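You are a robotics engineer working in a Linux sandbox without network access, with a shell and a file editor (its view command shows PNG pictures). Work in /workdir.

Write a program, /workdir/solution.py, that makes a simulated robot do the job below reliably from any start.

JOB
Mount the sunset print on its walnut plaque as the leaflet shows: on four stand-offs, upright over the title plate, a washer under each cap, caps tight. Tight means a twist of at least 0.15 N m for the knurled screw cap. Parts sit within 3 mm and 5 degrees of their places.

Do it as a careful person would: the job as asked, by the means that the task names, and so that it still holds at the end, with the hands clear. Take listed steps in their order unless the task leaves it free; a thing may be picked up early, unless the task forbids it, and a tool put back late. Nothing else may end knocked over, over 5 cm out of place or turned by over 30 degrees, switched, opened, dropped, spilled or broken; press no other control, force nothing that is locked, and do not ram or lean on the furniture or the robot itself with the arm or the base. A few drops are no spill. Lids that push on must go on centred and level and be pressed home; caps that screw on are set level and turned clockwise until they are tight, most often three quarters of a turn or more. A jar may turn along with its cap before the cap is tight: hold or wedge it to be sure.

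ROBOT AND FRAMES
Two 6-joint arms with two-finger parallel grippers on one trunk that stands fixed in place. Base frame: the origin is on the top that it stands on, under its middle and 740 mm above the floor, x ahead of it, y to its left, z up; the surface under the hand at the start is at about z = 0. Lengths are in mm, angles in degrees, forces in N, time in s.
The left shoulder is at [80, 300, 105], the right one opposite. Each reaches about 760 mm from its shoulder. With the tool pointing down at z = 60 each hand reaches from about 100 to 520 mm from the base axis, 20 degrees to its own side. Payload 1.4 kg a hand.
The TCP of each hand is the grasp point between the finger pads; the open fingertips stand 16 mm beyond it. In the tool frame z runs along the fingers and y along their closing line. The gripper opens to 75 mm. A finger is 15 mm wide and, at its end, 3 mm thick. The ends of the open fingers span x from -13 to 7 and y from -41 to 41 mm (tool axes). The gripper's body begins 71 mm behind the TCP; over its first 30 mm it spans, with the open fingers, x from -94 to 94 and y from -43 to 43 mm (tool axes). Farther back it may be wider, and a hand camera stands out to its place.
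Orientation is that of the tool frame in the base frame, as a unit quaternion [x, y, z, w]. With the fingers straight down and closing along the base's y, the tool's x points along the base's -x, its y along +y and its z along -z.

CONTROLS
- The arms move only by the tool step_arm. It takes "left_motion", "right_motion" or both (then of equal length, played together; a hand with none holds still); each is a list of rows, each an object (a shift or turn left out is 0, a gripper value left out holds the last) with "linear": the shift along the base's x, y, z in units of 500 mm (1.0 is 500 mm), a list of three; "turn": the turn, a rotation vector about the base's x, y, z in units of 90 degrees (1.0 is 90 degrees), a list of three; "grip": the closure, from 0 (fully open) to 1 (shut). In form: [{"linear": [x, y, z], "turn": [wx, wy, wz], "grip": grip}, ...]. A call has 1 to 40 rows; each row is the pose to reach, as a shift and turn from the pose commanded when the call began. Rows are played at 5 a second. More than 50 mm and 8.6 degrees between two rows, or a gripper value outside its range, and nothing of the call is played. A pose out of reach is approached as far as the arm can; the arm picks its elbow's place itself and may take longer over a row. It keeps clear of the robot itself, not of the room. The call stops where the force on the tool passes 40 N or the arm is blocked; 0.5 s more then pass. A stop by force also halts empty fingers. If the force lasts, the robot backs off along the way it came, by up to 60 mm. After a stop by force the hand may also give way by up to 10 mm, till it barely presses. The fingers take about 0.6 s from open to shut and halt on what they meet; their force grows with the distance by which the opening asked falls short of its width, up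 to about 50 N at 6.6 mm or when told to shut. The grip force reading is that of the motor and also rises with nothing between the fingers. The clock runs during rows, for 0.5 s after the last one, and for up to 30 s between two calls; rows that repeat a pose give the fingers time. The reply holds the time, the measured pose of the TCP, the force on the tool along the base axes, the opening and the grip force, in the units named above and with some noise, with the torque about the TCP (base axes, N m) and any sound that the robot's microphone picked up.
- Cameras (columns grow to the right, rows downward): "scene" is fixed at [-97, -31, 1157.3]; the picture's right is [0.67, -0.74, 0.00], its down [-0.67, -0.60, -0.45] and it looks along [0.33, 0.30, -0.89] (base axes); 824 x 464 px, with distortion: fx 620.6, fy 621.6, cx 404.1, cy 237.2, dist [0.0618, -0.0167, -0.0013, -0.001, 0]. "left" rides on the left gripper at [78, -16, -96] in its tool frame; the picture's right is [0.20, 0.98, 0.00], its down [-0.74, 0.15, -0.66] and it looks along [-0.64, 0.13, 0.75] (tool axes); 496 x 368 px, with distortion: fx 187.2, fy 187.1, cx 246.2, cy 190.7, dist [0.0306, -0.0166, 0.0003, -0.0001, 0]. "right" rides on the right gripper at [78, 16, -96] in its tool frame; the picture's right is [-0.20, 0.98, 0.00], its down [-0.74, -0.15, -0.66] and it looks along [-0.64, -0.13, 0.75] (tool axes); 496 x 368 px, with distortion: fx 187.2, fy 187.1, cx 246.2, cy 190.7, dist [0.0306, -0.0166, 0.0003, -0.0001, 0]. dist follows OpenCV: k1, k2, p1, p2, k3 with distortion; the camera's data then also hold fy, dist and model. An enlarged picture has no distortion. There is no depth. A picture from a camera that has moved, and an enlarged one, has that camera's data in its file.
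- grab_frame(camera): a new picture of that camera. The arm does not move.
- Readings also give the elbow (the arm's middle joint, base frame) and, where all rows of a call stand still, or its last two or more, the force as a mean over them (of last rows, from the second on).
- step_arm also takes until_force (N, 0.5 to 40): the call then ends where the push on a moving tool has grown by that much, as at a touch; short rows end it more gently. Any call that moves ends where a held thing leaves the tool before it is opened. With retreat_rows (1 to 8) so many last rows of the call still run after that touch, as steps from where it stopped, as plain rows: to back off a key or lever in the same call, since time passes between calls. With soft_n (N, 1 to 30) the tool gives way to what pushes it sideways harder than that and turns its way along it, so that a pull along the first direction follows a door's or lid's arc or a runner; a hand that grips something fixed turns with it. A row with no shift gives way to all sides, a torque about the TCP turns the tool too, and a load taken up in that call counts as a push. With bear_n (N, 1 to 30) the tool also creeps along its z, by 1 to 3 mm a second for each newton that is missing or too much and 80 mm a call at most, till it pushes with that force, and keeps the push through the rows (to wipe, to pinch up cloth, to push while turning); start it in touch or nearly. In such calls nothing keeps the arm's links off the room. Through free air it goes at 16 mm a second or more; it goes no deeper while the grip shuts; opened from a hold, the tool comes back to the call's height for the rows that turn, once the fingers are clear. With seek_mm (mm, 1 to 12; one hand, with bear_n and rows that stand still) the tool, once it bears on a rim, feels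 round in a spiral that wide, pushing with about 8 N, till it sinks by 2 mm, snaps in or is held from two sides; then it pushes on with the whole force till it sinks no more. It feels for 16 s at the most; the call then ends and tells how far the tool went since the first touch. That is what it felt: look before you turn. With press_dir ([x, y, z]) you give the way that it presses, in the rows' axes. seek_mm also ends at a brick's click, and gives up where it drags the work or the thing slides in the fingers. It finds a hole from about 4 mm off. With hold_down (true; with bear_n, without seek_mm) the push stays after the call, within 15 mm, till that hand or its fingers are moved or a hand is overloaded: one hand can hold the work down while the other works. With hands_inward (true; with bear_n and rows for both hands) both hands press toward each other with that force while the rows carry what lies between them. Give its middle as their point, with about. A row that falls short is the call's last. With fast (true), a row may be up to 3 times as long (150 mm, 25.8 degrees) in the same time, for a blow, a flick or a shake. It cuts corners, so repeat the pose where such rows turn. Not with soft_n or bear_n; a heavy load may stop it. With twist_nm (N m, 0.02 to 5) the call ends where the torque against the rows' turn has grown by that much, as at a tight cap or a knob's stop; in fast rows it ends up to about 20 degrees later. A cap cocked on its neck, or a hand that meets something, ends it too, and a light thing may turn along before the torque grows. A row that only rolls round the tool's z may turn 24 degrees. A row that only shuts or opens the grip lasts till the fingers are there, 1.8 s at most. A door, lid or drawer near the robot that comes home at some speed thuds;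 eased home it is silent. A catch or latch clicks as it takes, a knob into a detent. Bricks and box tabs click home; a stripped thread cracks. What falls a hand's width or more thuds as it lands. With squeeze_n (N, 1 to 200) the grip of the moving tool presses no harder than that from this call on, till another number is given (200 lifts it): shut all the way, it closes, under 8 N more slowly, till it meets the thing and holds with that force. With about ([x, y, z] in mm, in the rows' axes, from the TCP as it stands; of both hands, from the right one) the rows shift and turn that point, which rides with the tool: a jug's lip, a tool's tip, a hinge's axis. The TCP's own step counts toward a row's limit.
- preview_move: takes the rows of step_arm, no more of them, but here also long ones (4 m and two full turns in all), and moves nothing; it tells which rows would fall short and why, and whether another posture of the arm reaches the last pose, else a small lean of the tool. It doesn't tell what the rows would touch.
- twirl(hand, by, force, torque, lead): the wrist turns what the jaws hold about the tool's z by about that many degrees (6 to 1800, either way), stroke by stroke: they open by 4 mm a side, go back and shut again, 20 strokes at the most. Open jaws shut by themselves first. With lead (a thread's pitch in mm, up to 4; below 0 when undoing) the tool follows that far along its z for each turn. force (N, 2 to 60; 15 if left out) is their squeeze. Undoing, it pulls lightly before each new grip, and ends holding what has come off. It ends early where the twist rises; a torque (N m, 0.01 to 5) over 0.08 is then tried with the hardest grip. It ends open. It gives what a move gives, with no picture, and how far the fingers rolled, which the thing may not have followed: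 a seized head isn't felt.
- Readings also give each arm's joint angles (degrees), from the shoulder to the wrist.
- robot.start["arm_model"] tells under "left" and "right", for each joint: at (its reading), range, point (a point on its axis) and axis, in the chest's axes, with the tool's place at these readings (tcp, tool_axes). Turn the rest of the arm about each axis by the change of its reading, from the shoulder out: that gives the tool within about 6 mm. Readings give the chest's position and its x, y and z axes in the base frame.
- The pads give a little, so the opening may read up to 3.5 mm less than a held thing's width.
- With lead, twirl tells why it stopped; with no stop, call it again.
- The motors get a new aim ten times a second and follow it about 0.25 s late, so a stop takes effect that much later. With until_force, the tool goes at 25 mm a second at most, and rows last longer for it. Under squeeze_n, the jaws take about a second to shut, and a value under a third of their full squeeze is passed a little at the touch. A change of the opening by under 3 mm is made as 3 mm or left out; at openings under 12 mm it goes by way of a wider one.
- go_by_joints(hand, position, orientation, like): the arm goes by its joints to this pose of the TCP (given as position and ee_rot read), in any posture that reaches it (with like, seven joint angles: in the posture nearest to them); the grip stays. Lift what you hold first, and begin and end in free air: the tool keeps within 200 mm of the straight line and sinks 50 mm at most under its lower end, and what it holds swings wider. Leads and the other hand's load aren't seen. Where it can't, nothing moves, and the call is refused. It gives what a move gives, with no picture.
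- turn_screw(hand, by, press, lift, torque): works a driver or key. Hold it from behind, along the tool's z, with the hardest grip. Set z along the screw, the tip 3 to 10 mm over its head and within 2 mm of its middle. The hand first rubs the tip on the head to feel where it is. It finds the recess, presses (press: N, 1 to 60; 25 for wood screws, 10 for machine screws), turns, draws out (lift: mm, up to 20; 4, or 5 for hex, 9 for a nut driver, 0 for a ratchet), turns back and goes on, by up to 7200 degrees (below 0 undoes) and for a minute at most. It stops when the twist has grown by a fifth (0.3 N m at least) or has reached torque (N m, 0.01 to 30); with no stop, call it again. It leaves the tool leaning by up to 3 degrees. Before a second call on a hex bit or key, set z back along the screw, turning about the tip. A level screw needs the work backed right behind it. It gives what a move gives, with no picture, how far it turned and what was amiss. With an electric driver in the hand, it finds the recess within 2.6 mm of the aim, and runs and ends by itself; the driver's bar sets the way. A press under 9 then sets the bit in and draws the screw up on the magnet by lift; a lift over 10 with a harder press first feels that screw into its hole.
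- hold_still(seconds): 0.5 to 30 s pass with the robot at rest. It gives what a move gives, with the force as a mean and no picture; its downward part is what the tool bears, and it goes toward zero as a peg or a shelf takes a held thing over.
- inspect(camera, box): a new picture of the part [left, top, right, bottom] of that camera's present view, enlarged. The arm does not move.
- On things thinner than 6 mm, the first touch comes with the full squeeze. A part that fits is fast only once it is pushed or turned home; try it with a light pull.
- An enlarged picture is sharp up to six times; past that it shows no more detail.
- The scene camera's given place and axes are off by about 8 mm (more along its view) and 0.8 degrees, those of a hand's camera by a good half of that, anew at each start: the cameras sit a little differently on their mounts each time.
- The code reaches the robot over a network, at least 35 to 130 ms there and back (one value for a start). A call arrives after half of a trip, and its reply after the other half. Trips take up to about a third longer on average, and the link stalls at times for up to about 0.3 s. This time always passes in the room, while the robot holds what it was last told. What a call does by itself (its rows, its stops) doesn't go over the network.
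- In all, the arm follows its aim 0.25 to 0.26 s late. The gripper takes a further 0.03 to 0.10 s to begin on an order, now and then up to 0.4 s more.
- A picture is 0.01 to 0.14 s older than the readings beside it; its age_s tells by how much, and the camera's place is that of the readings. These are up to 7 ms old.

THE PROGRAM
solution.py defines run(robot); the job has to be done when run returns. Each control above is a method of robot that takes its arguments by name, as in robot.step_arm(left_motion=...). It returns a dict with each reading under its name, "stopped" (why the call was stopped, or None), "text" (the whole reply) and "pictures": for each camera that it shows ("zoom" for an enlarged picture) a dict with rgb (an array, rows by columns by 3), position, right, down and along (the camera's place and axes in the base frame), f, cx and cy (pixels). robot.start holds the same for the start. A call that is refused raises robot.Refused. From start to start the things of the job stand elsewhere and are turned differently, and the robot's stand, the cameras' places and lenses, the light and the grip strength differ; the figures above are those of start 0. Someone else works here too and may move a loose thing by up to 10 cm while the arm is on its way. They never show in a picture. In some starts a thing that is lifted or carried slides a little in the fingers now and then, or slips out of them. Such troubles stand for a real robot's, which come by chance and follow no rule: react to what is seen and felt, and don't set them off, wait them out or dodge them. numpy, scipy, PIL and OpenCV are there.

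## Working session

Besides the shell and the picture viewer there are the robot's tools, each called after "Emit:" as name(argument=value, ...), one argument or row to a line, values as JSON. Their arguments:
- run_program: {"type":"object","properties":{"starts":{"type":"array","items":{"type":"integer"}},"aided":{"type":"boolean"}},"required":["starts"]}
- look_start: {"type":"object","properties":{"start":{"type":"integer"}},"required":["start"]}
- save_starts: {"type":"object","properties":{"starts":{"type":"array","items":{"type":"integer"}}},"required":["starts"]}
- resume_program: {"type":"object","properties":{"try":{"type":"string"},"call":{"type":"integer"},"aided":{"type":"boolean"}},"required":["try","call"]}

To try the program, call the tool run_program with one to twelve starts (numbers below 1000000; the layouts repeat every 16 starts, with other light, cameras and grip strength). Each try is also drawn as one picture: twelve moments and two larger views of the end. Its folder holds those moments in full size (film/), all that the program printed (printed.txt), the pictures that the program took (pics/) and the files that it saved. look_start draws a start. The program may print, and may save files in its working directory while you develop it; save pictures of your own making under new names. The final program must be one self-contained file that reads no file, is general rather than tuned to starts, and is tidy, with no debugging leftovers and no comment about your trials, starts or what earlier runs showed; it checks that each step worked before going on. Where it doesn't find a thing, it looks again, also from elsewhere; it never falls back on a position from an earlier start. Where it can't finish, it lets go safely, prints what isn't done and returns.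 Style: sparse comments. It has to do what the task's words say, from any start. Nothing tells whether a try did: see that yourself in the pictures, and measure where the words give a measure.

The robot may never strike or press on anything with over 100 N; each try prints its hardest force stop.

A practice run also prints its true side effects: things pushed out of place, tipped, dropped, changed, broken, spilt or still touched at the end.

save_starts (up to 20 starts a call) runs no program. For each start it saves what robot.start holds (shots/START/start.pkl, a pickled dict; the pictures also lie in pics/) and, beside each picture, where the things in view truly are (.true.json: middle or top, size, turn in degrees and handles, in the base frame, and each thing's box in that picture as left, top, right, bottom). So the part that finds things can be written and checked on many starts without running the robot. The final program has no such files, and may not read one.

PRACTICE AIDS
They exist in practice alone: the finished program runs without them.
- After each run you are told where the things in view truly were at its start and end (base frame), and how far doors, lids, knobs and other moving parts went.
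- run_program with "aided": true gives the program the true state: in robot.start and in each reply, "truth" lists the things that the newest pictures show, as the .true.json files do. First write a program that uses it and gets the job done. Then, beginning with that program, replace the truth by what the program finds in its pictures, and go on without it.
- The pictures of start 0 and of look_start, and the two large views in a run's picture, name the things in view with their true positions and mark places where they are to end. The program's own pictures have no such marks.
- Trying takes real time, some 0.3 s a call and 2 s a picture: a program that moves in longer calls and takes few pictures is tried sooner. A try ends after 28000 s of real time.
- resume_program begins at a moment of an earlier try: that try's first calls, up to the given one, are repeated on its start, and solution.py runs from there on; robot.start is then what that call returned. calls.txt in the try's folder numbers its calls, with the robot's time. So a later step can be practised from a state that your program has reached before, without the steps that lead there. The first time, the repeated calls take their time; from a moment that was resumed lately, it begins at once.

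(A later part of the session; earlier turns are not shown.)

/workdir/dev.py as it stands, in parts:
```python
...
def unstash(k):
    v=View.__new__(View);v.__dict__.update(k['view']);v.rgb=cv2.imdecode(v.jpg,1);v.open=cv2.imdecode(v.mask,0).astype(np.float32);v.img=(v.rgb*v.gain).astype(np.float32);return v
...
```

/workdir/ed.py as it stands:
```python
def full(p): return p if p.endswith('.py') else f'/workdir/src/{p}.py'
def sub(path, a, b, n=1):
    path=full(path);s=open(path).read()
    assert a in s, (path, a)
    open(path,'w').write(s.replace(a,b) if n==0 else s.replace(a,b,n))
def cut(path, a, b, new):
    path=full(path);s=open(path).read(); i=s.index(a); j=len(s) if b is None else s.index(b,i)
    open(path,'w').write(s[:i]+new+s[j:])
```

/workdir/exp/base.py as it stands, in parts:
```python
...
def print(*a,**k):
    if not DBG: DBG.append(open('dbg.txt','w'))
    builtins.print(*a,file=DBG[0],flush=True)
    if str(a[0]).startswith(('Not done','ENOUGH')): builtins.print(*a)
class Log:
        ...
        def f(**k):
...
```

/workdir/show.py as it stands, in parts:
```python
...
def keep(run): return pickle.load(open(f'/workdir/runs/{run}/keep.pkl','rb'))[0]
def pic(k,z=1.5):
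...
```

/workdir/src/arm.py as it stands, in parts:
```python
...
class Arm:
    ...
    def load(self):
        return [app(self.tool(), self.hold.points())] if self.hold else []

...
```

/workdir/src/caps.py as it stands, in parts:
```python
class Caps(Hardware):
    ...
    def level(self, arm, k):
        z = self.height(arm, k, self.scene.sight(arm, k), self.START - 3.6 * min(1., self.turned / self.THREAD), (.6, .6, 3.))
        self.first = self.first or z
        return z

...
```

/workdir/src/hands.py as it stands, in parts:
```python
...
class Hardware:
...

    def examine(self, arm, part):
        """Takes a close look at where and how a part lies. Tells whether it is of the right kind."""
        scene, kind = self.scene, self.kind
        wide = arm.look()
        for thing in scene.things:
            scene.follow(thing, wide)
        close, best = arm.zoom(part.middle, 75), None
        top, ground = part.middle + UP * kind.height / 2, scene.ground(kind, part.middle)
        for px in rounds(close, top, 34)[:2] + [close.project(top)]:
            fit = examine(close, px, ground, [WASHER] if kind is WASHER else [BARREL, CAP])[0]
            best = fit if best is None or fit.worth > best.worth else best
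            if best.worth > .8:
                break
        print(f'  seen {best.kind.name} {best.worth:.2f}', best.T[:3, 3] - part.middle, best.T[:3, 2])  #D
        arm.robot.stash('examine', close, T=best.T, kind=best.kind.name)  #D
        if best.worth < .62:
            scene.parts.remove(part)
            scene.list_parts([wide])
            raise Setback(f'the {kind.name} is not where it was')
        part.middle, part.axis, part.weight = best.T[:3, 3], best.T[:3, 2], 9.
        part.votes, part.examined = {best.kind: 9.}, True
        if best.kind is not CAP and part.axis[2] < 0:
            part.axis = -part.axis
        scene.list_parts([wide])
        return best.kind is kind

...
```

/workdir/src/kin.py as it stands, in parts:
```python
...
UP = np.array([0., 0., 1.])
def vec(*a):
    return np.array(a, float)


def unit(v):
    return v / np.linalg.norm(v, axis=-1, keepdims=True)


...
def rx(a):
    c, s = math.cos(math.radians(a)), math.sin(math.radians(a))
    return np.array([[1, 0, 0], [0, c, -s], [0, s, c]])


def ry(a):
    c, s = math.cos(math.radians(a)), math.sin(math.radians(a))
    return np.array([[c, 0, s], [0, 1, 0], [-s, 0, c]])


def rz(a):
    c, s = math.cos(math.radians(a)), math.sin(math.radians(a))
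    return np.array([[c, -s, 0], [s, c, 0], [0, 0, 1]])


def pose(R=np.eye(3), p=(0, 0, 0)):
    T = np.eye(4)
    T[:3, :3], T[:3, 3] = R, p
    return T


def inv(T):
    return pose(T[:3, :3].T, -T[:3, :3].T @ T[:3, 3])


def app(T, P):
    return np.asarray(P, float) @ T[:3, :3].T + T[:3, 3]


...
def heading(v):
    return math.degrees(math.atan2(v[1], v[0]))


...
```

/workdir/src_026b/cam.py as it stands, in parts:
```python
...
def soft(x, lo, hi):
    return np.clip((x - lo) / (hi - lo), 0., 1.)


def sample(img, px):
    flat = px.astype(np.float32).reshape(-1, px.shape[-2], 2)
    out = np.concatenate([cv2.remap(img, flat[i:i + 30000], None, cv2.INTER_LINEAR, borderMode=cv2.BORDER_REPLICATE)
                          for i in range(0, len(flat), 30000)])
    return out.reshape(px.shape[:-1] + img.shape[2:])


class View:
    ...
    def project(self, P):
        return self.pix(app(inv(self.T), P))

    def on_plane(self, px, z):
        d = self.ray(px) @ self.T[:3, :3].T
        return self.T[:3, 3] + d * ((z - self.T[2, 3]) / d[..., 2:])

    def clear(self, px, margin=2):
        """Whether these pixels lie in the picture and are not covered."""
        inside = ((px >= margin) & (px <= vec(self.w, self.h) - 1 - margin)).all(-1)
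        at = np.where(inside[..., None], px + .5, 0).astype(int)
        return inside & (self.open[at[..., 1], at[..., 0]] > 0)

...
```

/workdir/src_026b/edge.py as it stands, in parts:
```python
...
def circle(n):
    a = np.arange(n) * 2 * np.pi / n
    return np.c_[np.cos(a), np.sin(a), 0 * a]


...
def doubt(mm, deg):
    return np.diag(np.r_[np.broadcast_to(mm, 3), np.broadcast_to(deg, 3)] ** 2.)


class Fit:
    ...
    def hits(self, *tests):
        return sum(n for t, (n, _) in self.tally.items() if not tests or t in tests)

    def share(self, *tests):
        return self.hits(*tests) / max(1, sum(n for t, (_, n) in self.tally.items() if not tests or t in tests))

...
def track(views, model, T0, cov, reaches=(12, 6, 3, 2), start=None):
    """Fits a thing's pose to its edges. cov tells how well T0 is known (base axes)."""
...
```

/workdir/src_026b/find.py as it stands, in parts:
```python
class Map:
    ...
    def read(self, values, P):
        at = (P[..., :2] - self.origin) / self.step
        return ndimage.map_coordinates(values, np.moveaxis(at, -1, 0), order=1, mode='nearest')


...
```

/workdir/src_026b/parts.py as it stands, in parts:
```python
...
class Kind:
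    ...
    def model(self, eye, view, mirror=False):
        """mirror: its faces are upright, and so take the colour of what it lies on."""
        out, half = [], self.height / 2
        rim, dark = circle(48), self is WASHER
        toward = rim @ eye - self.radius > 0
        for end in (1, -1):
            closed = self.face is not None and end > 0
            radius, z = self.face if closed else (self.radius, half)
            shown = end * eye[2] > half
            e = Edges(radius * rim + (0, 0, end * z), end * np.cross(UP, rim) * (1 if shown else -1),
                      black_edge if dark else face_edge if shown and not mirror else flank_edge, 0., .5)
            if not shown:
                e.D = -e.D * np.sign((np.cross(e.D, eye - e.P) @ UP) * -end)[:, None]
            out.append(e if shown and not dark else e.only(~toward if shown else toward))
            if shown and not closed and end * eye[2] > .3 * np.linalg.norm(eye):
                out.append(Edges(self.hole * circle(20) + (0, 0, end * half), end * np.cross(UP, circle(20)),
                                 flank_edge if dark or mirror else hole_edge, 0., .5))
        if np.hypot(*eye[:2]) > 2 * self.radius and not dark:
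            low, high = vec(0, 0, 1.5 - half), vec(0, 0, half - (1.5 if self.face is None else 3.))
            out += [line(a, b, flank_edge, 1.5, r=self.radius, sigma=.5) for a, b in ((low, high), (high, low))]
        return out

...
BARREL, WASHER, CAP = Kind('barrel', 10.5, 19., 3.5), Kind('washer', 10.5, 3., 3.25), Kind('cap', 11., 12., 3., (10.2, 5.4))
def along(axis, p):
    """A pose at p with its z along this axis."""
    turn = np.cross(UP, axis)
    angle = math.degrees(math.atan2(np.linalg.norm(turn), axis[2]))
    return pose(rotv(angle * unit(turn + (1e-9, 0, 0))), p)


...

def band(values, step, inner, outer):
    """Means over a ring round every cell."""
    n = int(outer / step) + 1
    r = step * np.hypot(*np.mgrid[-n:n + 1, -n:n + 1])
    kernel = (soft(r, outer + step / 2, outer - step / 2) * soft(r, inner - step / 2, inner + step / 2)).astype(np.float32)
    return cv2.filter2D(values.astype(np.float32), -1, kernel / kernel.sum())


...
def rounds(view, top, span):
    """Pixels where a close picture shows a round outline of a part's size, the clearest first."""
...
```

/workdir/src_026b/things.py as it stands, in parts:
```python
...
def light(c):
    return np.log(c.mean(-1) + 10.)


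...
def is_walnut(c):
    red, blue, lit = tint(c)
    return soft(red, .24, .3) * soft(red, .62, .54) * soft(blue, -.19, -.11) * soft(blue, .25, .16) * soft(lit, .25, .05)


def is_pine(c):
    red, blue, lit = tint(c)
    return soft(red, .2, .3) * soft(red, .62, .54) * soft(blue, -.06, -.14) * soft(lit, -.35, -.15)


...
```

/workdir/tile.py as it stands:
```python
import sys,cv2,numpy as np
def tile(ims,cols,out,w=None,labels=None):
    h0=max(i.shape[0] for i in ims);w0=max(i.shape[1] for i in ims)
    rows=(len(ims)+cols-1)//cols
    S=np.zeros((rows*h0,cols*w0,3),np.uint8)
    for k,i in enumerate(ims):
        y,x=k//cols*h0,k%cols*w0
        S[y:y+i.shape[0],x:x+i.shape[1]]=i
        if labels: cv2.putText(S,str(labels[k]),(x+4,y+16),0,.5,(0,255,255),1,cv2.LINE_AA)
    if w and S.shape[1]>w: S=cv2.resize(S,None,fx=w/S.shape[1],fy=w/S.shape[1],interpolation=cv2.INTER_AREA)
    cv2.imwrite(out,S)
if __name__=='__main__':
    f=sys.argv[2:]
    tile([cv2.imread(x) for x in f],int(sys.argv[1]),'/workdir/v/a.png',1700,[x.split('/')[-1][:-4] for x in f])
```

```bash
cd /workdir && python3 - <<'E'
import pickle,glob
L=pickle.load(open('runs/026_start73/log.pkl','rb'))
K,_=pickle.load(open('runs/026_start73/keep.pkl','rb'))
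ks=[k for k in K if k['tag']=='examine']
k=ks[-1]
for n in range(k['call']-3,k['call']+1): print(n,L[n]['name'],[t for t in (L[n]['out'].get('truth') or []) if 'cap' in t['name']][:2])
E
grep -n "^  seen" runs/02[56]_start*/dbg.txt | awk '{ if ($4<0.8 || $NF+0<0.97) print }' | cut -c6-150 | head -70
```

```text
605 inspect [{'name': 'knurled screw cap', 'centre': [244.0, 296.0, 49.0], 'size': [22.0, 22.0, 12.0], 'yaw': 43.0, 'tilt': 0, 'foot_top_z': [43.0, 55.0]}, {'name': 'knurled screw cap', 'centre': [186.0, 457.0, 49.0], 'size': [22.0, 22.0, 12.0], 'yaw': 178.0, 'tilt': 0, 'foot_top_z': [43.0, 55.0]}]
606 step_arm [{'name': 'knurled screw cap', 'centre': [244.0, 296.0, 49.0], 'size': [22.0, 22.0, 12.0], 'yaw': 43.0, 'tilt': 0, 'foot_top_z': [43.0, 55.0]}, {'name': 'knurled screw cap', 'centre': [186.0, 457.0, 49.0], 'size': [22.0, 22.0, 12.0], 'yaw': 178.0, 'tilt': 0, 'foot_top_z': [43.0, 55.0]}]
607 grab_frame [{'name': 'knurled screw cap', 'centre': [244.0, 296.0, 49.0], 'size': [22.0, 22.0, 12.0], 'yaw': 43.0, 'tilt': 0, 'foot_top_z': [43.0, 55.0]}, {'name': 'knurled screw cap', 'centre': [186.0, 457.0, 49.0], 'size': [22.0, 22.0, 12.0], 'yaw': 178.0, 'tilt': 0, 'foot_top_z': [43.0, 55.0]}]
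608 inspect [{'name': 'knurled screw cap', 'centre': [244.0, 296.0, 49.0], 'size': [22.0, 22.0, 12.0], 'yaw': 43.0, 'tilt': 0, 'foot_top_z': [43.0, 55.0]}, {'name': 'knurled screw cap', 'centre': [186.0, 457.0, 49.0], 'size': [22.0, 22.0, 12.0], 'yaw': 178.0, 'tilt': 0, 'foot_top_z': [43.0, 55.0]}]
025_start33/dbg.txt:8:  seen barrel 0.94 [ 2.48  0.96 -0.98] [0.01 0.   1.  ]
025_start33/dbg.txt:38:  seen barrel 0.90 [1.82 0.74 1.56] [ 0.01 -0.    1.  ]
025_start33/dbg.txt:53:  seen cap 0.86 [ 3.24 -0.92 -0.97] [-0.    0.03  1.  ]
025_start33/dbg.txt:55:  seen barrel 0.86 [-0.24  1.28  3.98] [-1.   -0.   -0.01]
025_start33/dbg.txt:56:  seen barrel 0.77 [ 0.33 -0.2  -0.23] [-1.   -0.   -0.01]
025_start33/dbg.txt:60:  seen barrel 0.92 [-0.57  0.29  0.49] [0.01 0.01 1.  ]
025_start40/dbg.txt:39:  seen barrel 0.85 [0.1  2.59 2.04] [0.   0.01 1.  ]
025_start40/dbg.txt:55:  seen barrel 0.88 [-0.87  1.11  1.01] [-0.    0.01  1.  ]
025_start41/dbg.txt:8:  seen barrel 0.88 [ 0.63  3.03 -1.66] [ 0.01 -0.01  1.  ]
025_start41/dbg.txt:9:  seen barrel 0.87 [ 0.53 -0.12  0.24] [ 0.   -0.01  1.  ]
025_start41/dbg.txt:39:  seen barrel 0.93 [5.65 0.72 0.41] [0.   0.01 1.  ]
025_start41/dbg.txt:54:  seen barrel 0.84 [ 3.89 -2.08  3.08] [0.01 0.02 1.  ]
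025_start43/dbg.txt:41:  seen barrel 0.86 [3.03 1.75 0.61] [0.   0.01 1.  ]
025_start44/dbg.txt:23:  seen barrel 0.89 [ 0.91  1.39 -0.39] [-0.   -0.01  1.  ]
025_start44/dbg.txt:38:  seen barrel 0.77 [0.71 2.04 1.25] [-0. -0.  1.]
025_start44/dbg.txt:39:  seen barrel 0.84 [-0.67 -0.    0.94] [ 0.01 -0.01  1.  ]
025_start45/dbg.txt:8:  seen barrel 0.90 [ 4.66 -1.71  0.34] [0.01 0.   1.  ]
025_start45/dbg.txt:23:  seen barrel 0.88 [ 0.56 -1.32 -0.85] [ 0.   -0.01  1.  ]
025_start45/dbg.txt:41:  seen barrel 0.92 [4.6  0.36 2.86] [0.01 0.   1.  ]
025_start45/dbg.txt:69:  seen barrel 0.88 [ 4.61 -3.53  0.84] [0.01 0.01 1.  ]
025_start45/dbg.txt:70:  seen barrel 0.91 [ 1.11 -0.11  2.13] [-0.05 -0.02  1.  ]
025_start45/dbg.txt:125:  seen washer 0.99 [ 0.55 -1.37  0.21] [0.01 0.   1.  ]
025_start45/dbg.txt:158:  seen washer 0.85 [ 0.96 -1.41  0.58] [-0.   -0.01  1.  ]
025_start45/dbg.txt:159:  seen washer 0.85 [-0.06  0.1   0.17] [-0.01 -0.01  1.  ]
025_start45/dbg.txt:160:  seen washer 0.87 [-0.25  0.09  0.01] [-0.01 -0.    1.  ]
025_start45/dbg.txt:182:  seen washer 0.94 [-0.7  -0.81  1.03] [-0.01 -0.    1.  ]
025_start45/dbg.txt:198:  seen cap 0.86 [ 1.42 -1.23  0.43] [-0.04 -0.07  1.  ]
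025_start45/dbg.txt:248:  seen cap 0.90 [ 2.05 -3.16 -0.08] [-0.    0.01  1.  ]
025_start45/dbg.txt:295:  seen barrel 0.00 [-0.31 -2.38  3.5 ] [-0.  0.  1.]
025_start45/dbg.txt:298:  seen cap 0.90 [-0.4  -0.66 -0.4 ] [ 0.02 -0.02  1.  ]
025_start45/dbg.txt:339:  seen cap 0.92 [ 1.   -1.82 -0.72] [ 0.02 -0.01  1.  ]
025_start45/dbg.txt:343:  seen cap 0.95 [-0.61 -0.29  0.69] [-0.01  0.01  1.  ]
025_start46/dbg.txt:8:  seen barrel 0.99 [-0.62 -0.29 -0.54] [-0.   -0.01  1.  ]
025_start46/dbg.txt:23:  seen barrel 0.82 [ 2.7  -0.08  1.72] [0.02 0.01 1.  ]
025_start46/dbg.txt:56:  seen barrel 0.79 [ 6.79 -6.17  2.1 ] [-0.    0.01  1.  ]
025_start47/dbg.txt:8:  seen barrel 0.94 [-0.06  1.95 -0.34] [0.01 0.01 1.  ]
025_start47/dbg.txt:26:  seen barrel 0.85 [ 0.75 -1.78 -1.22] [0.01 0.   1.  ]
025_start47/dbg.txt:119:  seen washer 1.00 [-0.07 -1.2   0.84] [0.02 0.01 1.  ]
025_start47/dbg.txt:137:  seen washer 0.85 [-2.25  0.03  0.61] [-0.01  0.01  1.  ]
025_start47/dbg.txt:170:  seen washer 0.93 [-3.23 -1.25  7.32] [0.01 0.   1.  ]
025_start47/dbg.txt:172:  seen washer 0.87 [ 2.73  0.56 -6.69] [ 0.   -0.01  1.  ]
025_start47/dbg.txt:191:  seen washer 0.94 [-0.73 -2.63  1.62] [-0.   -0.01  1.  ]
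025_start47/dbg.txt:208:  seen washer 0.94 [2.11 2.09 1.83] [-0.01  0.01  1.  ]
025_start47/dbg.txt:242:  seen washer 0.88 [0.02 0.23 3.35] [-0.01 -0.    1.  ]
025_start52/dbg.txt:8:  seen barrel 0.77 [ 4.34 -3.99  2.26] [-0. -0.  1.]
025_start52/dbg.txt:9:  seen barrel 0.74 [-0.49  0.43  0.83] [0.02 0.   1.  ]
025_start52/dbg.txt:24:  seen barrel 0.88 [ 3.27 -1.4  -0.49] [0.01 0.01 1.  ]
025_start52/dbg.txt:39:  seen barrel 0.81 [ 2.9  -0.54  3.12] [ 0.01 -0.02  1.  ]
025_start52/dbg.txt:54:  seen barrel 0.85 [ 0.63 -1.99 -2.51] [0.   0.01 1.  ]
025_start52/dbg.txt:91:  seen barrel 0.89 [ 1.59 -1.68  1.55] [0.   0.01 1.  ]
025_start52/dbg.txt:123:  seen washer 0.94 [ 0.71 -2.98  4.43] [ 0.02 -0.01  1.  ]
025_start52/dbg.txt:125:  seen washer 0.90 [-0.18 -0.11  0.03] [-0.01 -0.    1.  ]
025_start52/dbg.txt:140:  seen washer 0.87 [ 3.29 -2.53  0.43] [ 0.   -0.01  1.  ]
025_start52/dbg.txt:142:  seen washer 0.88 [ 0.01 -0.15  0.03] [-0.01 -0.    1.  ]
025_start52/dbg.txt:158:  seen washer 0.91 [-0.28 -0.04  0.03] [-0.01  0.    1.  ]
025_start52/dbg.txt:180:  seen washer 0.96 [ 1.03 -0.43  0.1 ] [-0.01  0.01  1.  ]
025_start52/dbg.txt:181:  seen washer 0.96 [-0.4   0.21  0.07] [-0.01  0.01  1.  ]
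025_start52/dbg.txt:182:  seen washer 0.94 [-0.2   0.08 -0.03] [-0.01  0.    1.  ]
025_start52/dbg.txt:215:  seen cap 0.91 [ 1.77  0.26 -2.16] [ 0.01 -0.03  1.  ]
025_start52/dbg.txt:255:  seen cap 0.86 [ 0.33  1.82 -2.68] [ 0.02 -0.02  1.  ]
025_start52/dbg.txt:308:  seen cap 0.90 [ 0.64 -0.   -3.18] [ 0.02 -0.01  1.  ]
025_start52/dbg.txt:343:  seen cap 0.81 [0.45 2.19 4.27] [-0.19 -0.35  0.92]
025_start52/dbg.txt:348:  seen barrel 0.58 [ 7.99 13.86  4.2 ] [-0.05  1.   -0.02]
025_start52/dbg.txt:363:  seen barrel 0.58 [ 8.24 14.03  4.16] [-0.05  1.   -0.02]
025_start58/dbg.txt:60:  seen cap 0.90 [ 2.96  0.32 -0.52] [ 0.01 -0.02  1.  ]
025_start58/dbg.txt:62:  seen cap 0.90 [ 3.57  1.21 -0.76] [ 0.01 -0.02  1.  ]
025_start58/dbg.txt:64:  seen cap 0.96 [-0.48  1.63  0.06] [-0.01  0.    1.  ]
025_start58/dbg.txt:66:  seen cap 0.93 [ 0.34 -1.03 -0.15] [-0.01  0.02  1.  ]
025_start58/dbg.txt:68:  seen barrel 0.84 [0.57 2.53 5.06] [-0.91  0.41 -0.01]
025_start58/dbg.txt:69:  seen barrel 0.87 [-0.17 -0.08 -0.26] [-0.91  0.41 -0.01]
```

```bash
cd /workdir && cat > t14.py <<'E'
# dataset of close examinations with the truth
exec(open('dev.py').read())
import re
out=[]
for d in sorted(glob.glob('runs/02[4-9]_start*')+glob.glob('runs/03?_start*')):
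    try: L=pickle.load(open(d+'/log.pkl','rb'));K,_=pickle.load(open(d+'/keep.pkl','rb'))
    except Exception: continue
    seen=[l for l in open(d+'/dbg.txt') if l.startswith('  seen')]
    ks=[k for k in K if k['tag']=='examine']
    if len(seen)!=len(ks) or 'arm_model' not in L[0]['out']: continue
    for k,l in zip(ks,seen):
        off=vec(*map(float,re.findall(r'-?\d+\.\d*',l.split('[')[1])));prior=k['T'][:3,3]-off
        ts=[t for t in L[k['call']]['out'].get('truth') or [] if t['size'][0]<30 and t['size'][0]>15]
        t=min(ts,key=lambda t:math.dist(t['centre'][:2],prior[:2]),default=None)
        if t and math.dist(t['centre'][:2],prior[:2])>30: t=None
        out.append(dict(k,run=d[5:],prior=prior,truth=t,worth=float(l.split()[2])))
pickle.dump(out,open('exam.pkl','wb'));print(len(out))
for i,k in enumerate(out):
    t=k['truth'];tilt=math.degrees(math.acos(np.clip(k['T'][2,2],-1,1)))
    if t is None or t['tilt']>5 or k['kind'] not in t['name'] or tilt>8 or k['worth']<.7:
        print(i,k['run'],k['call'],k['kind'],k['worth'],round(tilt),round(k['T'][2,3],1),'|',t and (t['name'].split()[-1],t['centre'],t['tilt']))
E
python3 t14.py
```

```text
553
4 024_start33 102 barrel 0.84 90 10.0 | ('barrel', [425.0, 186.0, 10.0], 90)
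5 024_start33 105 barrel 0.75 90 9.8 | ('barrel', [425.0, 186.0, 10.0], 90)
6 024_start33 130 barrel 0.92 1 10.1 | None
37 024_start35 477 cap 0.68 18 8.5 | ('cap', [407.0, 221.0, 10.0], 28)
38 024_start35 480 cap 0.65 19 10.0 | ('cap', [407.0, 221.0, 10.0], 28)
39 024_start35 483 cap 0.66 18 9.4 | ('cap', [407.0, 221.0, 10.0], 28)
46 024_start37 92 cap 0.59 58 18.5 | None
77 024_start39 785 cap 0.87 24 9.7 | ('cap', [357.0, -176.0, 10.0], 24)
78 024_start39 788 cap 0.85 17 10.4 | ('cap', [357.0, -176.0, 10.0], 24)
79 024_start39 791 cap 0.86 22 10.3 | ('cap', [357.0, -176.0, 10.0], 24)
85 024_start40 119 barrel 0.0 0 9.5 | None
89 024_start41 60 barrel 0.0 0 9.5 | None
101 024_start42 201 barrel 0.83 90 11.3 | ('barrel', [450.0, 20.0, 10.0], 90)
102 024_start42 204 barrel 0.85 91 10.8 | ('barrel', [450.0, 20.0, 10.0], 90)
103 024_start42 223 barrel 0.86 90 11.7 | ('barrel', [184.0, 14.0, 10.0], 90)
104 024_start42 226 barrel 0.77 89 11.7 | ('barrel', [184.0, 14.0, 10.0], 90)
105 024_start42 242 barrel 0.85 1 11.1 | None
143 024_start46 133 barrel 0.66 86 7.1 | ('barrel', [442.0, 243.0, 10.0], 90)
144 024_start46 136 barrel 0.79 90 9.4 | ('barrel', [442.0, 243.0, 10.0], 90)
145 024_start46 156 barrel 0.86 1 11.6 | None
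150 025_start33 94 barrel 0.86 90 10.0 | ('barrel', [425.0, 186.0, 10.0], 90)
151 025_start33 97 barrel 0.77 90 9.7 | ('barrel', [425.0, 186.0, 10.0], 90)
152 025_start33 116 barrel 0.92 1 10.0 | None
187 025_start45 611 barrel 0.0 0 9.5 | None
199 025_start47 119 barrel 0.94 12 20.9 | ('barrel', [402.0, -257.0, 18.0], 0)
204 025_start47 335 washer 0.96 13 26.4 | ('washer', [269.0, -157.0, 19.0], 0)
206 025_start47 433 washer 1.0 0 0.9 | ('washer', [426.0, 234.0, 2.0], 180)
235 025_start52 824 cap 0.81 23 10.3 | ('cap', [340.0, -404.0, 10.0], 29)
236 025_start52 859 barrel 0.58 91 10.2 | None
237 025_start52 1017 barrel 0.58 91 10.2 | None
251 025_start58 136 barrel 0.84 90 11.1 | ('barrel', [450.0, 20.0, 10.0], 90)
252 025_start58 139 barrel 0.87 90 10.8 | ('barrel', [450.0, 20.0, 10.0], 90)
253 025_start58 161 barrel 0.95 0 11.3 | ('barrel', [169.0, -6.0, 10.0], 180)
278 026_start65 119 barrel 0.84 90 10.7 | ('barrel', [425.0, 186.0, 10.0], 90)
279 026_start65 122 barrel 0.77 90 9.8 | ('barrel', [425.0, 186.0, 10.0], 90)
280 026_start65 145 barrel 0.95 1 10.0 | None
310 026_start67 618 cap 0.6 85 10.7 | ('cap', [407.0, 221.0, 10.0], 29)
311 026_start67 623 cap 0.59 19 10.4 | ('cap', [407.0, 221.0, 10.0], 29)
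312 026_start67 628 cap 0.65 20 9.9 | ('cap', [407.0, 221.0, 10.0], 29)
313 026_start67 631 cap 0.61 20 9.3 | ('cap', [407.0, 221.0, 10.0], 29)
314 026_start67 636 cap 0.66 86 9.9 | ('cap', [407.0, 221.0, 10.0], 29)
315 026_start67 639 barrel 0.73 40 14.6 | ('cap', [407.0, 221.0, 10.0], 29)
359 026_start68 985 barrel 0.05 42 12.2 | ('cap', [340.0, -433.0, 6.0], 180)
360 026_start68 988 cap 0.91 5 5.9 | ('cap', [340.0, -433.0, 6.0], 180)
361 026_start68 1269 cap 0.83 2 9.5 | ('cap', [381.0, -21.0, 6.0], 180)
362 026_start68 1272 cap 0.87 4 10.3 | ('cap', [381.0, -21.0, 6.0], 180)
363 026_start68 1364 cap 0.87 2 8.5 | ('cap', [392.0, 52.0, 6.0], 180)
364 026_start68 1367 cap 0.88 5 8.8 | ('cap', [392.0, 52.0, 6.0], 180)
365 026_start68 1370 cap 0.86 5 5.4 | ('cap', [392.0, 52.0, 6.0], 180)
366 026_start68 1425 cap 0.86 5 5.7 | ('cap', [390.0, 55.0, 6.0], 180)
367 026_start68 1524 cap 0.89 5 5.7 | ('cap', [390.0, 55.0, 6.0], 180)
368 026_start68 1527 cap 0.84 6 9.6 | ('cap', [390.0, 55.0, 6.0], 180)
369 026_start68 1566 cap 0.9 5 7.9 | ('cap', [392.0, 57.0, 6.0], 180)
386 026_start69 305 washer 0.97 27 22.6 | ('washer', [267.0, 196.0, 14.0], 28)
387 026_start69 308 washer 0.97 27 14.5 | ('washer', [267.0, 196.0, 14.0], 28)
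388 026_start69 311 washer 0.97 28 14.6 | ('washer', [267.0, 196.0, 14.0], 28)
440 026_start73 297 washer 0.75 10 26.3 | ('washer', [261.0, 38.0, 19.0], 0)
441 026_start73 300 washer 0.79 10 26.2 | ('washer', [261.0, 38.0, 19.0], 0)
446 026_start73 588 cap 0.29 31 11.1 | ('cap', [315.0, -4.0, 11.0], 33)
447 026_start73 595 cap 0.44 54 11.1 | ('cap', [315.0, -4.0, 11.0], 33)
448 026_start73 600 cap 0.3 85 9.9 | ('cap', [315.0, -4.0, 11.0], 33)
449 026_start73 605 cap 0.71 25 10.8 | ('cap', [315.0, -4.0, 11.0], 33)
450 026_start73 608 cap 0.83 24 10.2 | ('cap', [315.0, -4.0, 11.0], 33)
458 026_start74 111 barrel 0.85 91 11.2 | ('barrel', [450.0, 20.0, 10.0], 90)
459 026_start74 114 barrel 0.84 90 10.6 | ('barrel', [450.0, 20.0, 10.0], 90)
460 026_start74 133 barrel 0.87 0 11.6 | ('barrel', [180.0, 12.0, 10.0], 180)
461 026_start74 138 barrel 0.87 0 10.7 | ('barrel', [180.0, 12.0, 10.0], 180)
492 026_start75 532 cap 0.64 49 46.9 | ('barrel', [230.0, 496.0, 30.0], 0)
493 026_start75 535 cap 0.62 5 45.2 | ('barrel', [230.0, 496.0, 30.0], 0)
494 026_start75 538 cap 0.57 4 46.3 | ('barrel', [230.0, 496.0, 30.0], 0)
497 026_start75 584 cap 0.91 44 51.5 | ('barrel', [230.0, 496.0, 30.0], 0)
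498 026_start75 587 cap 0.9 39 46.9 | ('cap', [228.0, 488.0, 52.0], 45)
499 026_start75 590 cap 0.79 36 49.6 | ('barrel', [230.0, 496.0, 30.0], 0)
500 026_start75 677 cap 0.8 86 10.1 | ('cap', [407.0, 195.0, 11.0], 29)
501 026_start75 680 cap 0.83 21 10.6 | ('cap', [407.0, 195.0, 11.0], 29)
502 026_start75 683 cap 0.75 21 10.3 | ('cap', [407.0, 195.0, 11.0], 29)
546 026_start79 440 barrel 0.0 0 9.5 | None
```

```bash
cd /workdir && cat > t15.py <<'E'
exec(open('show.py').read().split("if __name__")[0])
E=pickle.load(open('exam.pkl','rb'));idx=eval('np.r_['+sys.argv[1]+']')
def crop(k):
    im=pic(k,1.5);v=unstash(k);c=(v.project(k['T'][:3,3])*1.5).astype(int);c=np.clip(c,190,[im.shape[1]-190,im.shape[0]-190]);return im[c[1]-190:c[1]+190,c[0]-190:c[0]+190]
tile([crop(E[i]) for i in idx],int(sys.argv[2]),'/workdir/v/a.png',1600,[f"{i} {E[i]['kind']} {E[i]['worth']}" for i in idx])
E
python3 t15.py 37,78,235,310,312,315,446,447,448,450,500,502,360,361,440 5
```

```text
(no output)
```

View /workdir/v/a.png

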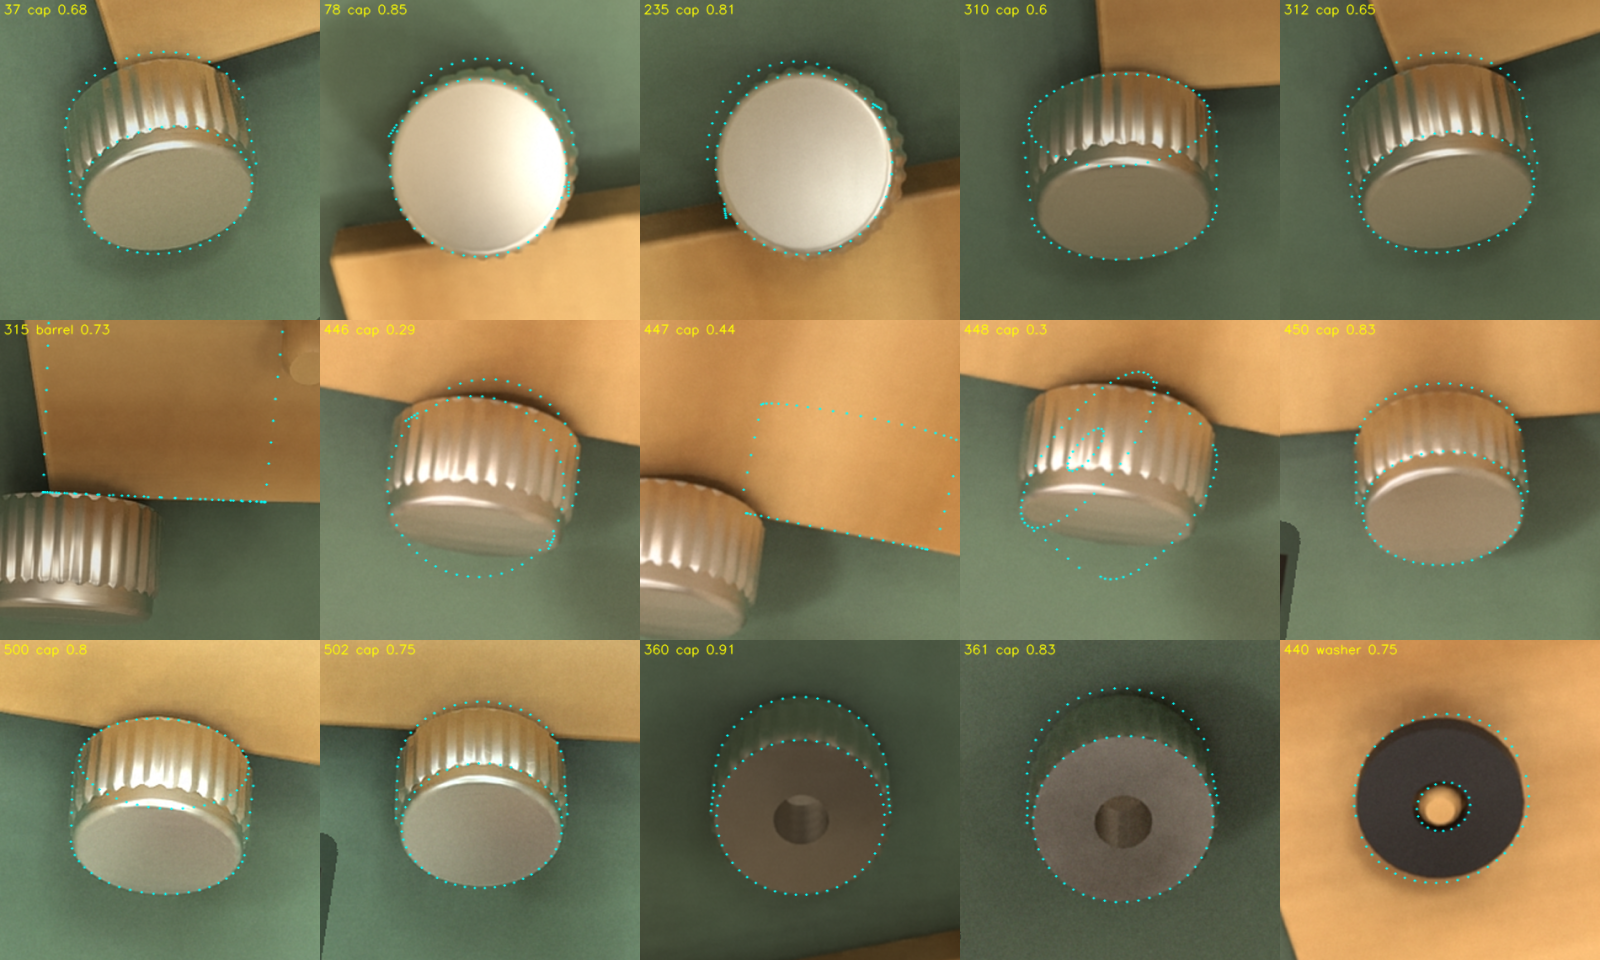

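```bash
cd /workdir && python3 - <<'E'
from ed import *
cut('parts','def examine(','def band(','''def misfit(view, kind, T):
    """How much speaks against a steel part lying like this: wood within its outline, knurls on its face, a hole in a closed end."""
    def colours(P):
        px = view.project(app(T, P))
        return sample(view.img, px[None])[0], view.clear(px)

    c, seen = colours(np.concatenate([7 * circle(12) + (0, 0, z * kind.height) for z in (-.4, 0, .4)]))
    out = .3 * soft(np.maximum(is_pine(c), is_walnut(c)) @ seen / max(1, seen.sum()), .6, .9)
    way = unit(app(inv(T), view.T[:3, 3]))
    face = np.concatenate([r * circle(16) for r in (1.5, 5., 6.5, 8.)]) + UP * math.copysign(kind.height / 2, way[2])
    (c, seen), *beside = (colours(face + d) for d in ((0, 0, 0), (.8, 0, 0), (0, .8, 0)))
    if abs(way[2]) > .25 and seen.mean() > .9:
        out += .25 * soft(sum(np.abs(light(b) - light(c))[16:].mean() for b, _ in beside), .05, .12)
        hole = light(c[16:32]).mean() - light(c[:16]).mean()
        out += .2 * soft(hole, .08, .2) * (kind is CAP and way[2] > 0)
    return out


def examine(view, px, rest, kinds):
    """Tries the ways in which a part could lie at this pixel, and gives the best fit. rest tells how high it would lie."""
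    def lying(kind, axis, px, end, deg, reaches):
        face = axis * end * kind.height / 2
        T = along(axis, view.on_plane(px, rest(kind, axis) + face[2]) - face)
        zoom = view.f[0] / np.linalg.norm(T[:3, 3] - view.T[:3, 3])
        model = functools.partial(kind.model, mirror=abs(axis[2]) < .3)
        fit = track([view], model, T, doubt((4., 4., 1.), deg), [r * zoom for r in reaches] + [4, 2.5])
        fit.kind, fit.worth = kind, fit.share() * soft(fit.hits(), 15, 50) - .03 * (axis[2] < .98) - .05 * (abs(axis[2]) < .3)
        fit.worth -= misfit(view, kind, fit.T) * (kind is not WASHER)
        return fit

    def attempt(kind, tilt, bearing, deg, end=1):
        fit = lying(kind, rz(bearing) @ ry(tilt) @ UP, px, end, deg, (3.5, 1.6))
        axis, middle = fit.T[:3, 2:].T
        if 0 < tilt < 90 and fit.worth > .45:
            fit = lying(kind, axis, view.project(middle), 0, 4., (1.2,))
        return fit

    fits = [attempt(kind, 0, 0, 1.5) for kind in kinds]
    if max(f.worth for f in fits) < .85:
        toward = heading(view.T[:3, 3] - view.on_plane(px, rest(kinds[0], UP)))
        for kind in kinds:
            fits += [attempt(kind, 28, toward + b, 8.) for b in range(0, 360, 60)]
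            if kind is WASHER:
                fits += [attempt(kind, 52, b, 10., 0) for b in range(0, 360, 30)]
            else:
                fits += [attempt(kind, 90, b, (1.5, 1.5, 15.), 0) for b in range(0, 360 if kind is CAP else 180, 23)]
                fits += [attempt(kind, 90, toward + b, (1.5, 1.5, 15.)) for b in range(-50, 51, 25)]
            if kind is CAP:
                fits += [attempt(kind, 32, toward + b, 8., 0) for b in range(120, 241, 30)] + [attempt(kind, 180, 0, 1.5, -1)]
    return max(fits, key=lambda f: f.worth)


''')
E
cat > t16.py <<'E'
exec(open('dev.py').read())
E=pickle.load(open('exam.pkl','rb'));idx=eval('np.r_['+sys.argv[1]+']');res=[]
for i in idx:
    if i>=len(E): break
    k=E[i];t=k['truth']
    if t is None: continue
    v=unstash(k);kind={'washer':WASHER}.get(k['kind'],CAP if 'cap' in t['name'] else BARREL)
    if ('washer' in t['name'])!=(kind is WASHER) or t['centre'][2]>25: continue
    foot=t['foot_top_z'][0];sup=8. if foot>5 else 0.
    rest=lambda kd,ax:(17. if foot>15 and abs(ax[2])>.95 else sup)+kd.level(ax)
    top=k['prior']+UP*kind.height/2;best=None;t0=time.time()
    for px in rounds(v,top,34)[:2]+[v.project(top)]:
        fit=examine(v,px,rest,[WASHER] if kind is WASHER else [BARREL,CAP]);best=fit if best is None or fit.worth>best.worth else best
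        if best.worth>.8: break
    tilt=math.degrees(math.acos(np.clip(best.T[2,2],-1,1)));tt=t['tilt']
    if kind is not CAP: tilt,tt=min(tilt,180-tilt),min(tt,180-tt)
    dz=best.T[2,3]-t['centre'][2];m=misfit(v,best.kind,best.T) if kind is not WASHER else 0
    bad=best.kind is not kind or abs(tilt-tt)>6 or abs(dz)>3.2 or best.worth<.72
    res.append((bad,m))
    if bad or len(sys.argv)>2: print(i,k['run'],kind.name,tt,'|',best.kind.name,f'{best.worth:.2f} (was {k["worth"]}) tilt {tilt:.0f} dz {dz:.1f} misfit {m:.2f} {time.time()-t0:.0f}s',flush=True)
    k['T']=best.T;k['kind']=best.kind.name
print(len(res),'bad',sum(r[0] for r in res),'misfit>.03:',sum(r[1]>.03 for r in res))
E
(python3 t16.py 0:280 > a1.txt &  python3 t16.py 280:560 > a2.txt; wait); cat a1.txt a2.txt
```

```text
11 024_start34 barrel 0 | barrel 0.95 (was 0.95) tilt 1 dz 3.4 misfit 0.00 0s
17 024_start34 cap 0 | cap 0.86 (was 0.86) tilt 1 dz -3.4 misfit 0.00 0s
58 024_start37 cap 0 | cap 0.85 (was 0.88) tilt 2 dz -3.2 misfit 0.00 1s
71 024_start39 cap 0 | cap 0.89 (was 0.9) tilt 2 dz -4.1 misfit 0.00 0s
127 024_start45 barrel 0 | barrel 0.92 (was 0.97) tilt 7 dz 1.8 misfit 0.00 1s
143 024_start46 barrel 90 | barrel 0.66 (was 0.66) tilt 86 dz -2.9 misfit 0.00 3s
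177 025_start45 barrel 0 | barrel 0.86 (was 0.91) tilt 10 dz 2.0 misfit 0.00 1s
204 025_start47 washer 0 | washer 0.91 (was 0.96) tilt 11 dz 1.9 misfit 0.00 0s
270 bad 8 misfit>.03: 3
315 026_start67 cap 29 | cap 0.42 (was 0.73) tilt 35 dz 2.1 misfit 0.00 3s
359 026_start68 cap 180 | cap 0.61 (was 0.05) tilt 53 dz 6.2 misfit 0.00 3s
360 026_start68 cap 180 | cap 0.69 (was 0.91) tilt 5 dz 0.7 misfit 0.24 3s
361 026_start68 cap 180 | cap 0.64 (was 0.83) tilt 176 dz -2.7 misfit 0.00 3s
362 026_start68 cap 180 | barrel 0.73 (was 0.87) tilt 4 dz 3.6 misfit 0.00 3s
363 026_start68 cap 180 | cap 0.69 (was 0.87) tilt 5 dz 0.2 misfit 0.20 2s
364 026_start68 cap 180 | cap 0.71 (was 0.88) tilt 6 dz 0.9 misfit 0.20 3s
365 026_start68 cap 180 | cap 0.69 (was 0.86) tilt 177 dz -2.7 misfit 0.00 2s
366 026_start68 cap 180 | cap 0.75 (was 0.86) tilt 6 dz 0.8 misfit 0.20 2s
367 026_start68 cap 180 | cap 0.72 (was 0.89) tilt 5 dz 0.2 misfit 0.20 2s
368 026_start68 cap 180 | cap 0.70 (was 0.84) tilt 176 dz -2.2 misfit 0.00 2s
369 026_start68 cap 180 | cap 0.71 (was 0.9) tilt 177 dz -2.7 misfit 0.00 2s
439 026_start73 washer 0 | washer 0.67 (was 0.85) tilt 1 dz 1.2 misfit 0.00 1s
440 026_start73 washer 0 | washer 0.67 (was 0.75) tilt 1 dz 0.8 misfit 0.00 1s
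441 026_start73 washer 0 | washer 0.67 (was 0.79) tilt 1 dz 0.5 misfit 0.00 1s
445 026_start73 cap 0 | cap 0.86 (was 0.86) tilt 1 dz 3.2 misfit 0.00 0s
529 026_start78 cap 0 | cap 0.97 (was 0.97) tilt 1 dz -3.8 misfit 0.00 0s
552 026_start79 cap 0 | cap 0.78 (was 0.8) tilt 8 dz 0.9 misfit 0.00 3s
265 bad 18 misfit>.03: 8
```

```bash
cd /workdir && cat > t17.py <<'E'
exec(open('dev.py').read())
E=pickle.load(open('exam.pkl','rb'))
src=open('src/parts.py').read()
caps=[k for k in E if k['truth'] and 'cap' in k['truth']['name'] and k['truth']['centre'][2]<20 and k['kind']=='cap' and k['worth']>.6 and k['T'][2,2]>.8]
views=[unstash(k) for k in caps]
for top,bot,fl in [((10.2,5.4),(11,6),11),((10.2,5.4),(10.6,6),11),((10.2,5.4),(10.3,6),10.8),((10.2,5.4),(10.3,6),10.5),((10.2,5.4),(10.2,5.4),10.6),((10.,5.7),(10.3,6),10.6),((9.8,6.),(10.3,6),10.6),((10.4,5.2),(10.4,6),10.7)]:
    s=src.replace("self.face if closed else (self.radius, half)",f"{top} if closed else {bot}").replace("r=self.radius, sigma=.5",f"r={fl}, sigma=.5")
    g=dict(globals());exec(s,g);C=g['CAP'];rows=[]
    for k,v in zip(caps,views):
        t=k['truth'];T=k['T']
        if t['tilt']>170: T=T@pose(rx(180))
        f=track([v],C.model,T,doubt((4,4,6),8.),(10,5,3,2))
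        tilt=math.degrees(math.acos(np.clip(f.T[2,2],-1,1)));toward=unit((v.T[:3,3]-f.T[:3,3])*(1,1,0))
        rows.append((0 if t['tilt']<5 else 1 if t['tilt']<90 else 2,f.share(),tilt-t['tilt'],f.T[2,3]-t['centre'][2],np.degrees(f.T[:3,2]@toward)))
    r=np.array(rows)
    print(top,bot,fl,*[f"| n{(r[:,0]==c).sum()} share {r[r[:,0]==c,1].mean():.3f} tilt {np.median(r[r[:,0]==c,2 if c else 4]):.1f} dz {np.median(r[r[:,0]==c,3]):.1f}" for c in range(3)])
E
python3 t17.py
```

```text
(10.2, 5.4) (11, 6) 11 | n128 share 0.914 tilt 1.1 dz -0.3 | n13 share 0.725 tilt -9.0 dz -5.2 | n10 share 0.717 tilt -3.9 dz -3.2
(10.2, 5.4) (10.6, 6) 11 | n128 share 0.920 tilt -0.6 dz 0.8 | n13 share 0.742 tilt -8.5 dz -3.5 | n10 share 0.732 tilt -1.5 dz -0.7
(10.2, 5.4) (10.3, 6) 10.8 | n128 share 0.894 tilt -1.6 dz 1.8 | n13 share 0.746 tilt -7.9 dz -1.3 | n10 share 0.828 tilt -0.7 dz 1.6
(10.2, 5.4) (10.3, 6) 10.5 | n128 share 0.854 tilt -1.5 dz 1.8 | n13 share 0.752 tilt -8.2 dz -2.5 | n10 share 0.843 tilt -0.6 dz 1.6
(10.2, 5.4) (10.2, 5.4) 10.6 | n128 share 0.850 tilt -3.1 dz 3.6 | n13 share 0.797 tilt -6.5 dz -0.2 | n10 share 0.829 tilt -0.4 dz 4.5
(10.0, 5.7) (10.3, 6) 10.6 | n128 share 0.875 tilt -0.2 dz 3.0 | n13 share 0.715 tilt -9.3 dz -2.4 | n10 share 0.834 tilt -0.6 dz 2.7
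(9.8, 6.0) (10.3, 6) 10.6 | n128 share 0.880 tilt 1.5 dz 4.3 | n13 share 0.698 tilt -9.8 dz -1.7 | n10 share 0.825 tilt -0.6 dz 2.6
(10.4, 5.2) (10.4, 6) 10.7 | n128 share 0.840 tilt -2.7 dz 1.3 | n13 share 0.783 tilt -6.9 dz -3.0 | n10 share 0.773 tilt -0.7 dz 1.2
```

```bash
cd /workdir && cat t9.py; python3 t9.py 026 | cut -c1-330
```

```text
import re,glob,sys,collections
tot=collections.defaultdict(list)
for f in sorted(glob.glob(f'runs/{sys.argv[1]}_start*/dbg.txt')):
    kind=None;out=[];cur=None
    for l in open(f):
        if l.startswith('pick'): kind=l.split()[1]
        if l.startswith('seat'): cur=[kind[0]];out.append(cur)
        if l.startswith('  dip') and cur: cur.append(l.split()[1])
    print(f.split('/')[1][4:],' '.join(c[0]+':'+','.join(c[1:]) for c in out)[:330])
start64 b:6.1 b:6.8 b:6.0 b:4.9 w:4.5 w:4.9 w:4.6 w:5.5 c:3.6 c:3.9 c:4.2 c:2.0,2.1,1.6,1.4,5.0
start65 b:5.1 b:6.4 b:4.7 b:4.3 w:5.9 w:5.7 w:5.7 w:6.7 c:4.3 c:5.2 c:4.3 c:3.7
start67 b:6.1 b:6.3 b:4.3 b:7.7 w:6.2 w:6.4 w:7.6 w:6.5 c:3.4 c:4.1
start68 b:5.8 b:6.1 b:5.0 b:5.5 w:2.0,2.4,2.3,2.5,2.3,2.6,2.5 w:2.3,2.3,2.4,2.6,2.6,2.5,2.6,2.6 w:2.7,2.5,2.8,2.9,5.1,3.0,2.9 w:3.4,3.1,6.1 w:3.2,7.9 w:5.0 w:7.9 c:1.6,1.2,4.8 c:2.2,1.4,5.4 c:2.4,1.5,5.7 c:1.2,0.9,1.3,1.3,1.6,1.4,1.3,1.0 c:1.4,1.2,1.3,1.0,1.2,1.1,1.1,0.9 c:1.0,1.1,0.8,1.1,0.8,1.0 c:1.2,2.1,2.0,1.9,1.7,1.8,1.5,1.
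start69 b:4.5 b:5.2 b:5.2 b:5.5 w:5.5 w:4.5 w:5.5 w:1.8,4.8 c:1.1,0.8,4.7 c:4.9 c:4.3 c:1.6,1.4,4.2
start70 b:6.2 b:5.4 b:6.7 b:7.1 w:6.0 w:3.9 w:5.8 w:1.4
start72 b:7.4 b:6.2 b:5.8 b:4.1 w:4.2 w:5.3 w:-0.0,5.8 w:4.2 c:3.6 c:5.5 c:2.9,2.2,5.7 c:2.3,5.1
start73 b:6.8 b:5.2 b:5.5 b:6.0 w:5.5 w:6.8 w:5.4 w:6.7 c:4.6 c:2.0 c:3.8 c:4.3
start74 b:5.7 b:5.2 b:6.8 b:5.9 w:6.0 w:5.4 w:6.1 w:6.5 c:3.8 c:1.9,1.9,5.2 c:4.8 c:5.1
start75 b:7.0 b:6.2 b:6.8 b:6.8 w:7.1 w:7.7 w:6.5 w:5.9 c:4.0 c:5.4 c:2.5,2.1 c:2.8 c:3.9 c:1.6,2.0,2.3,1.8,2.3,1.9,4.0
start78 b:5.9 b:5.6 b:7.5 b:3.0,5.8 w:5.2 w:6.3 w:5.5 w:4.1 c:4.0 c:2.1,2.1,5.0 c:4.9
start79 b:7.5 b:7.2 b:4.6 b:4.1 w:5.7 w:5.6 w:3.0,3.5,9.4 w:5.3 c:2.5 c:2.8 c:2.9 c:-2.8,-0.5,-5.4,0.5 c:3.8
```

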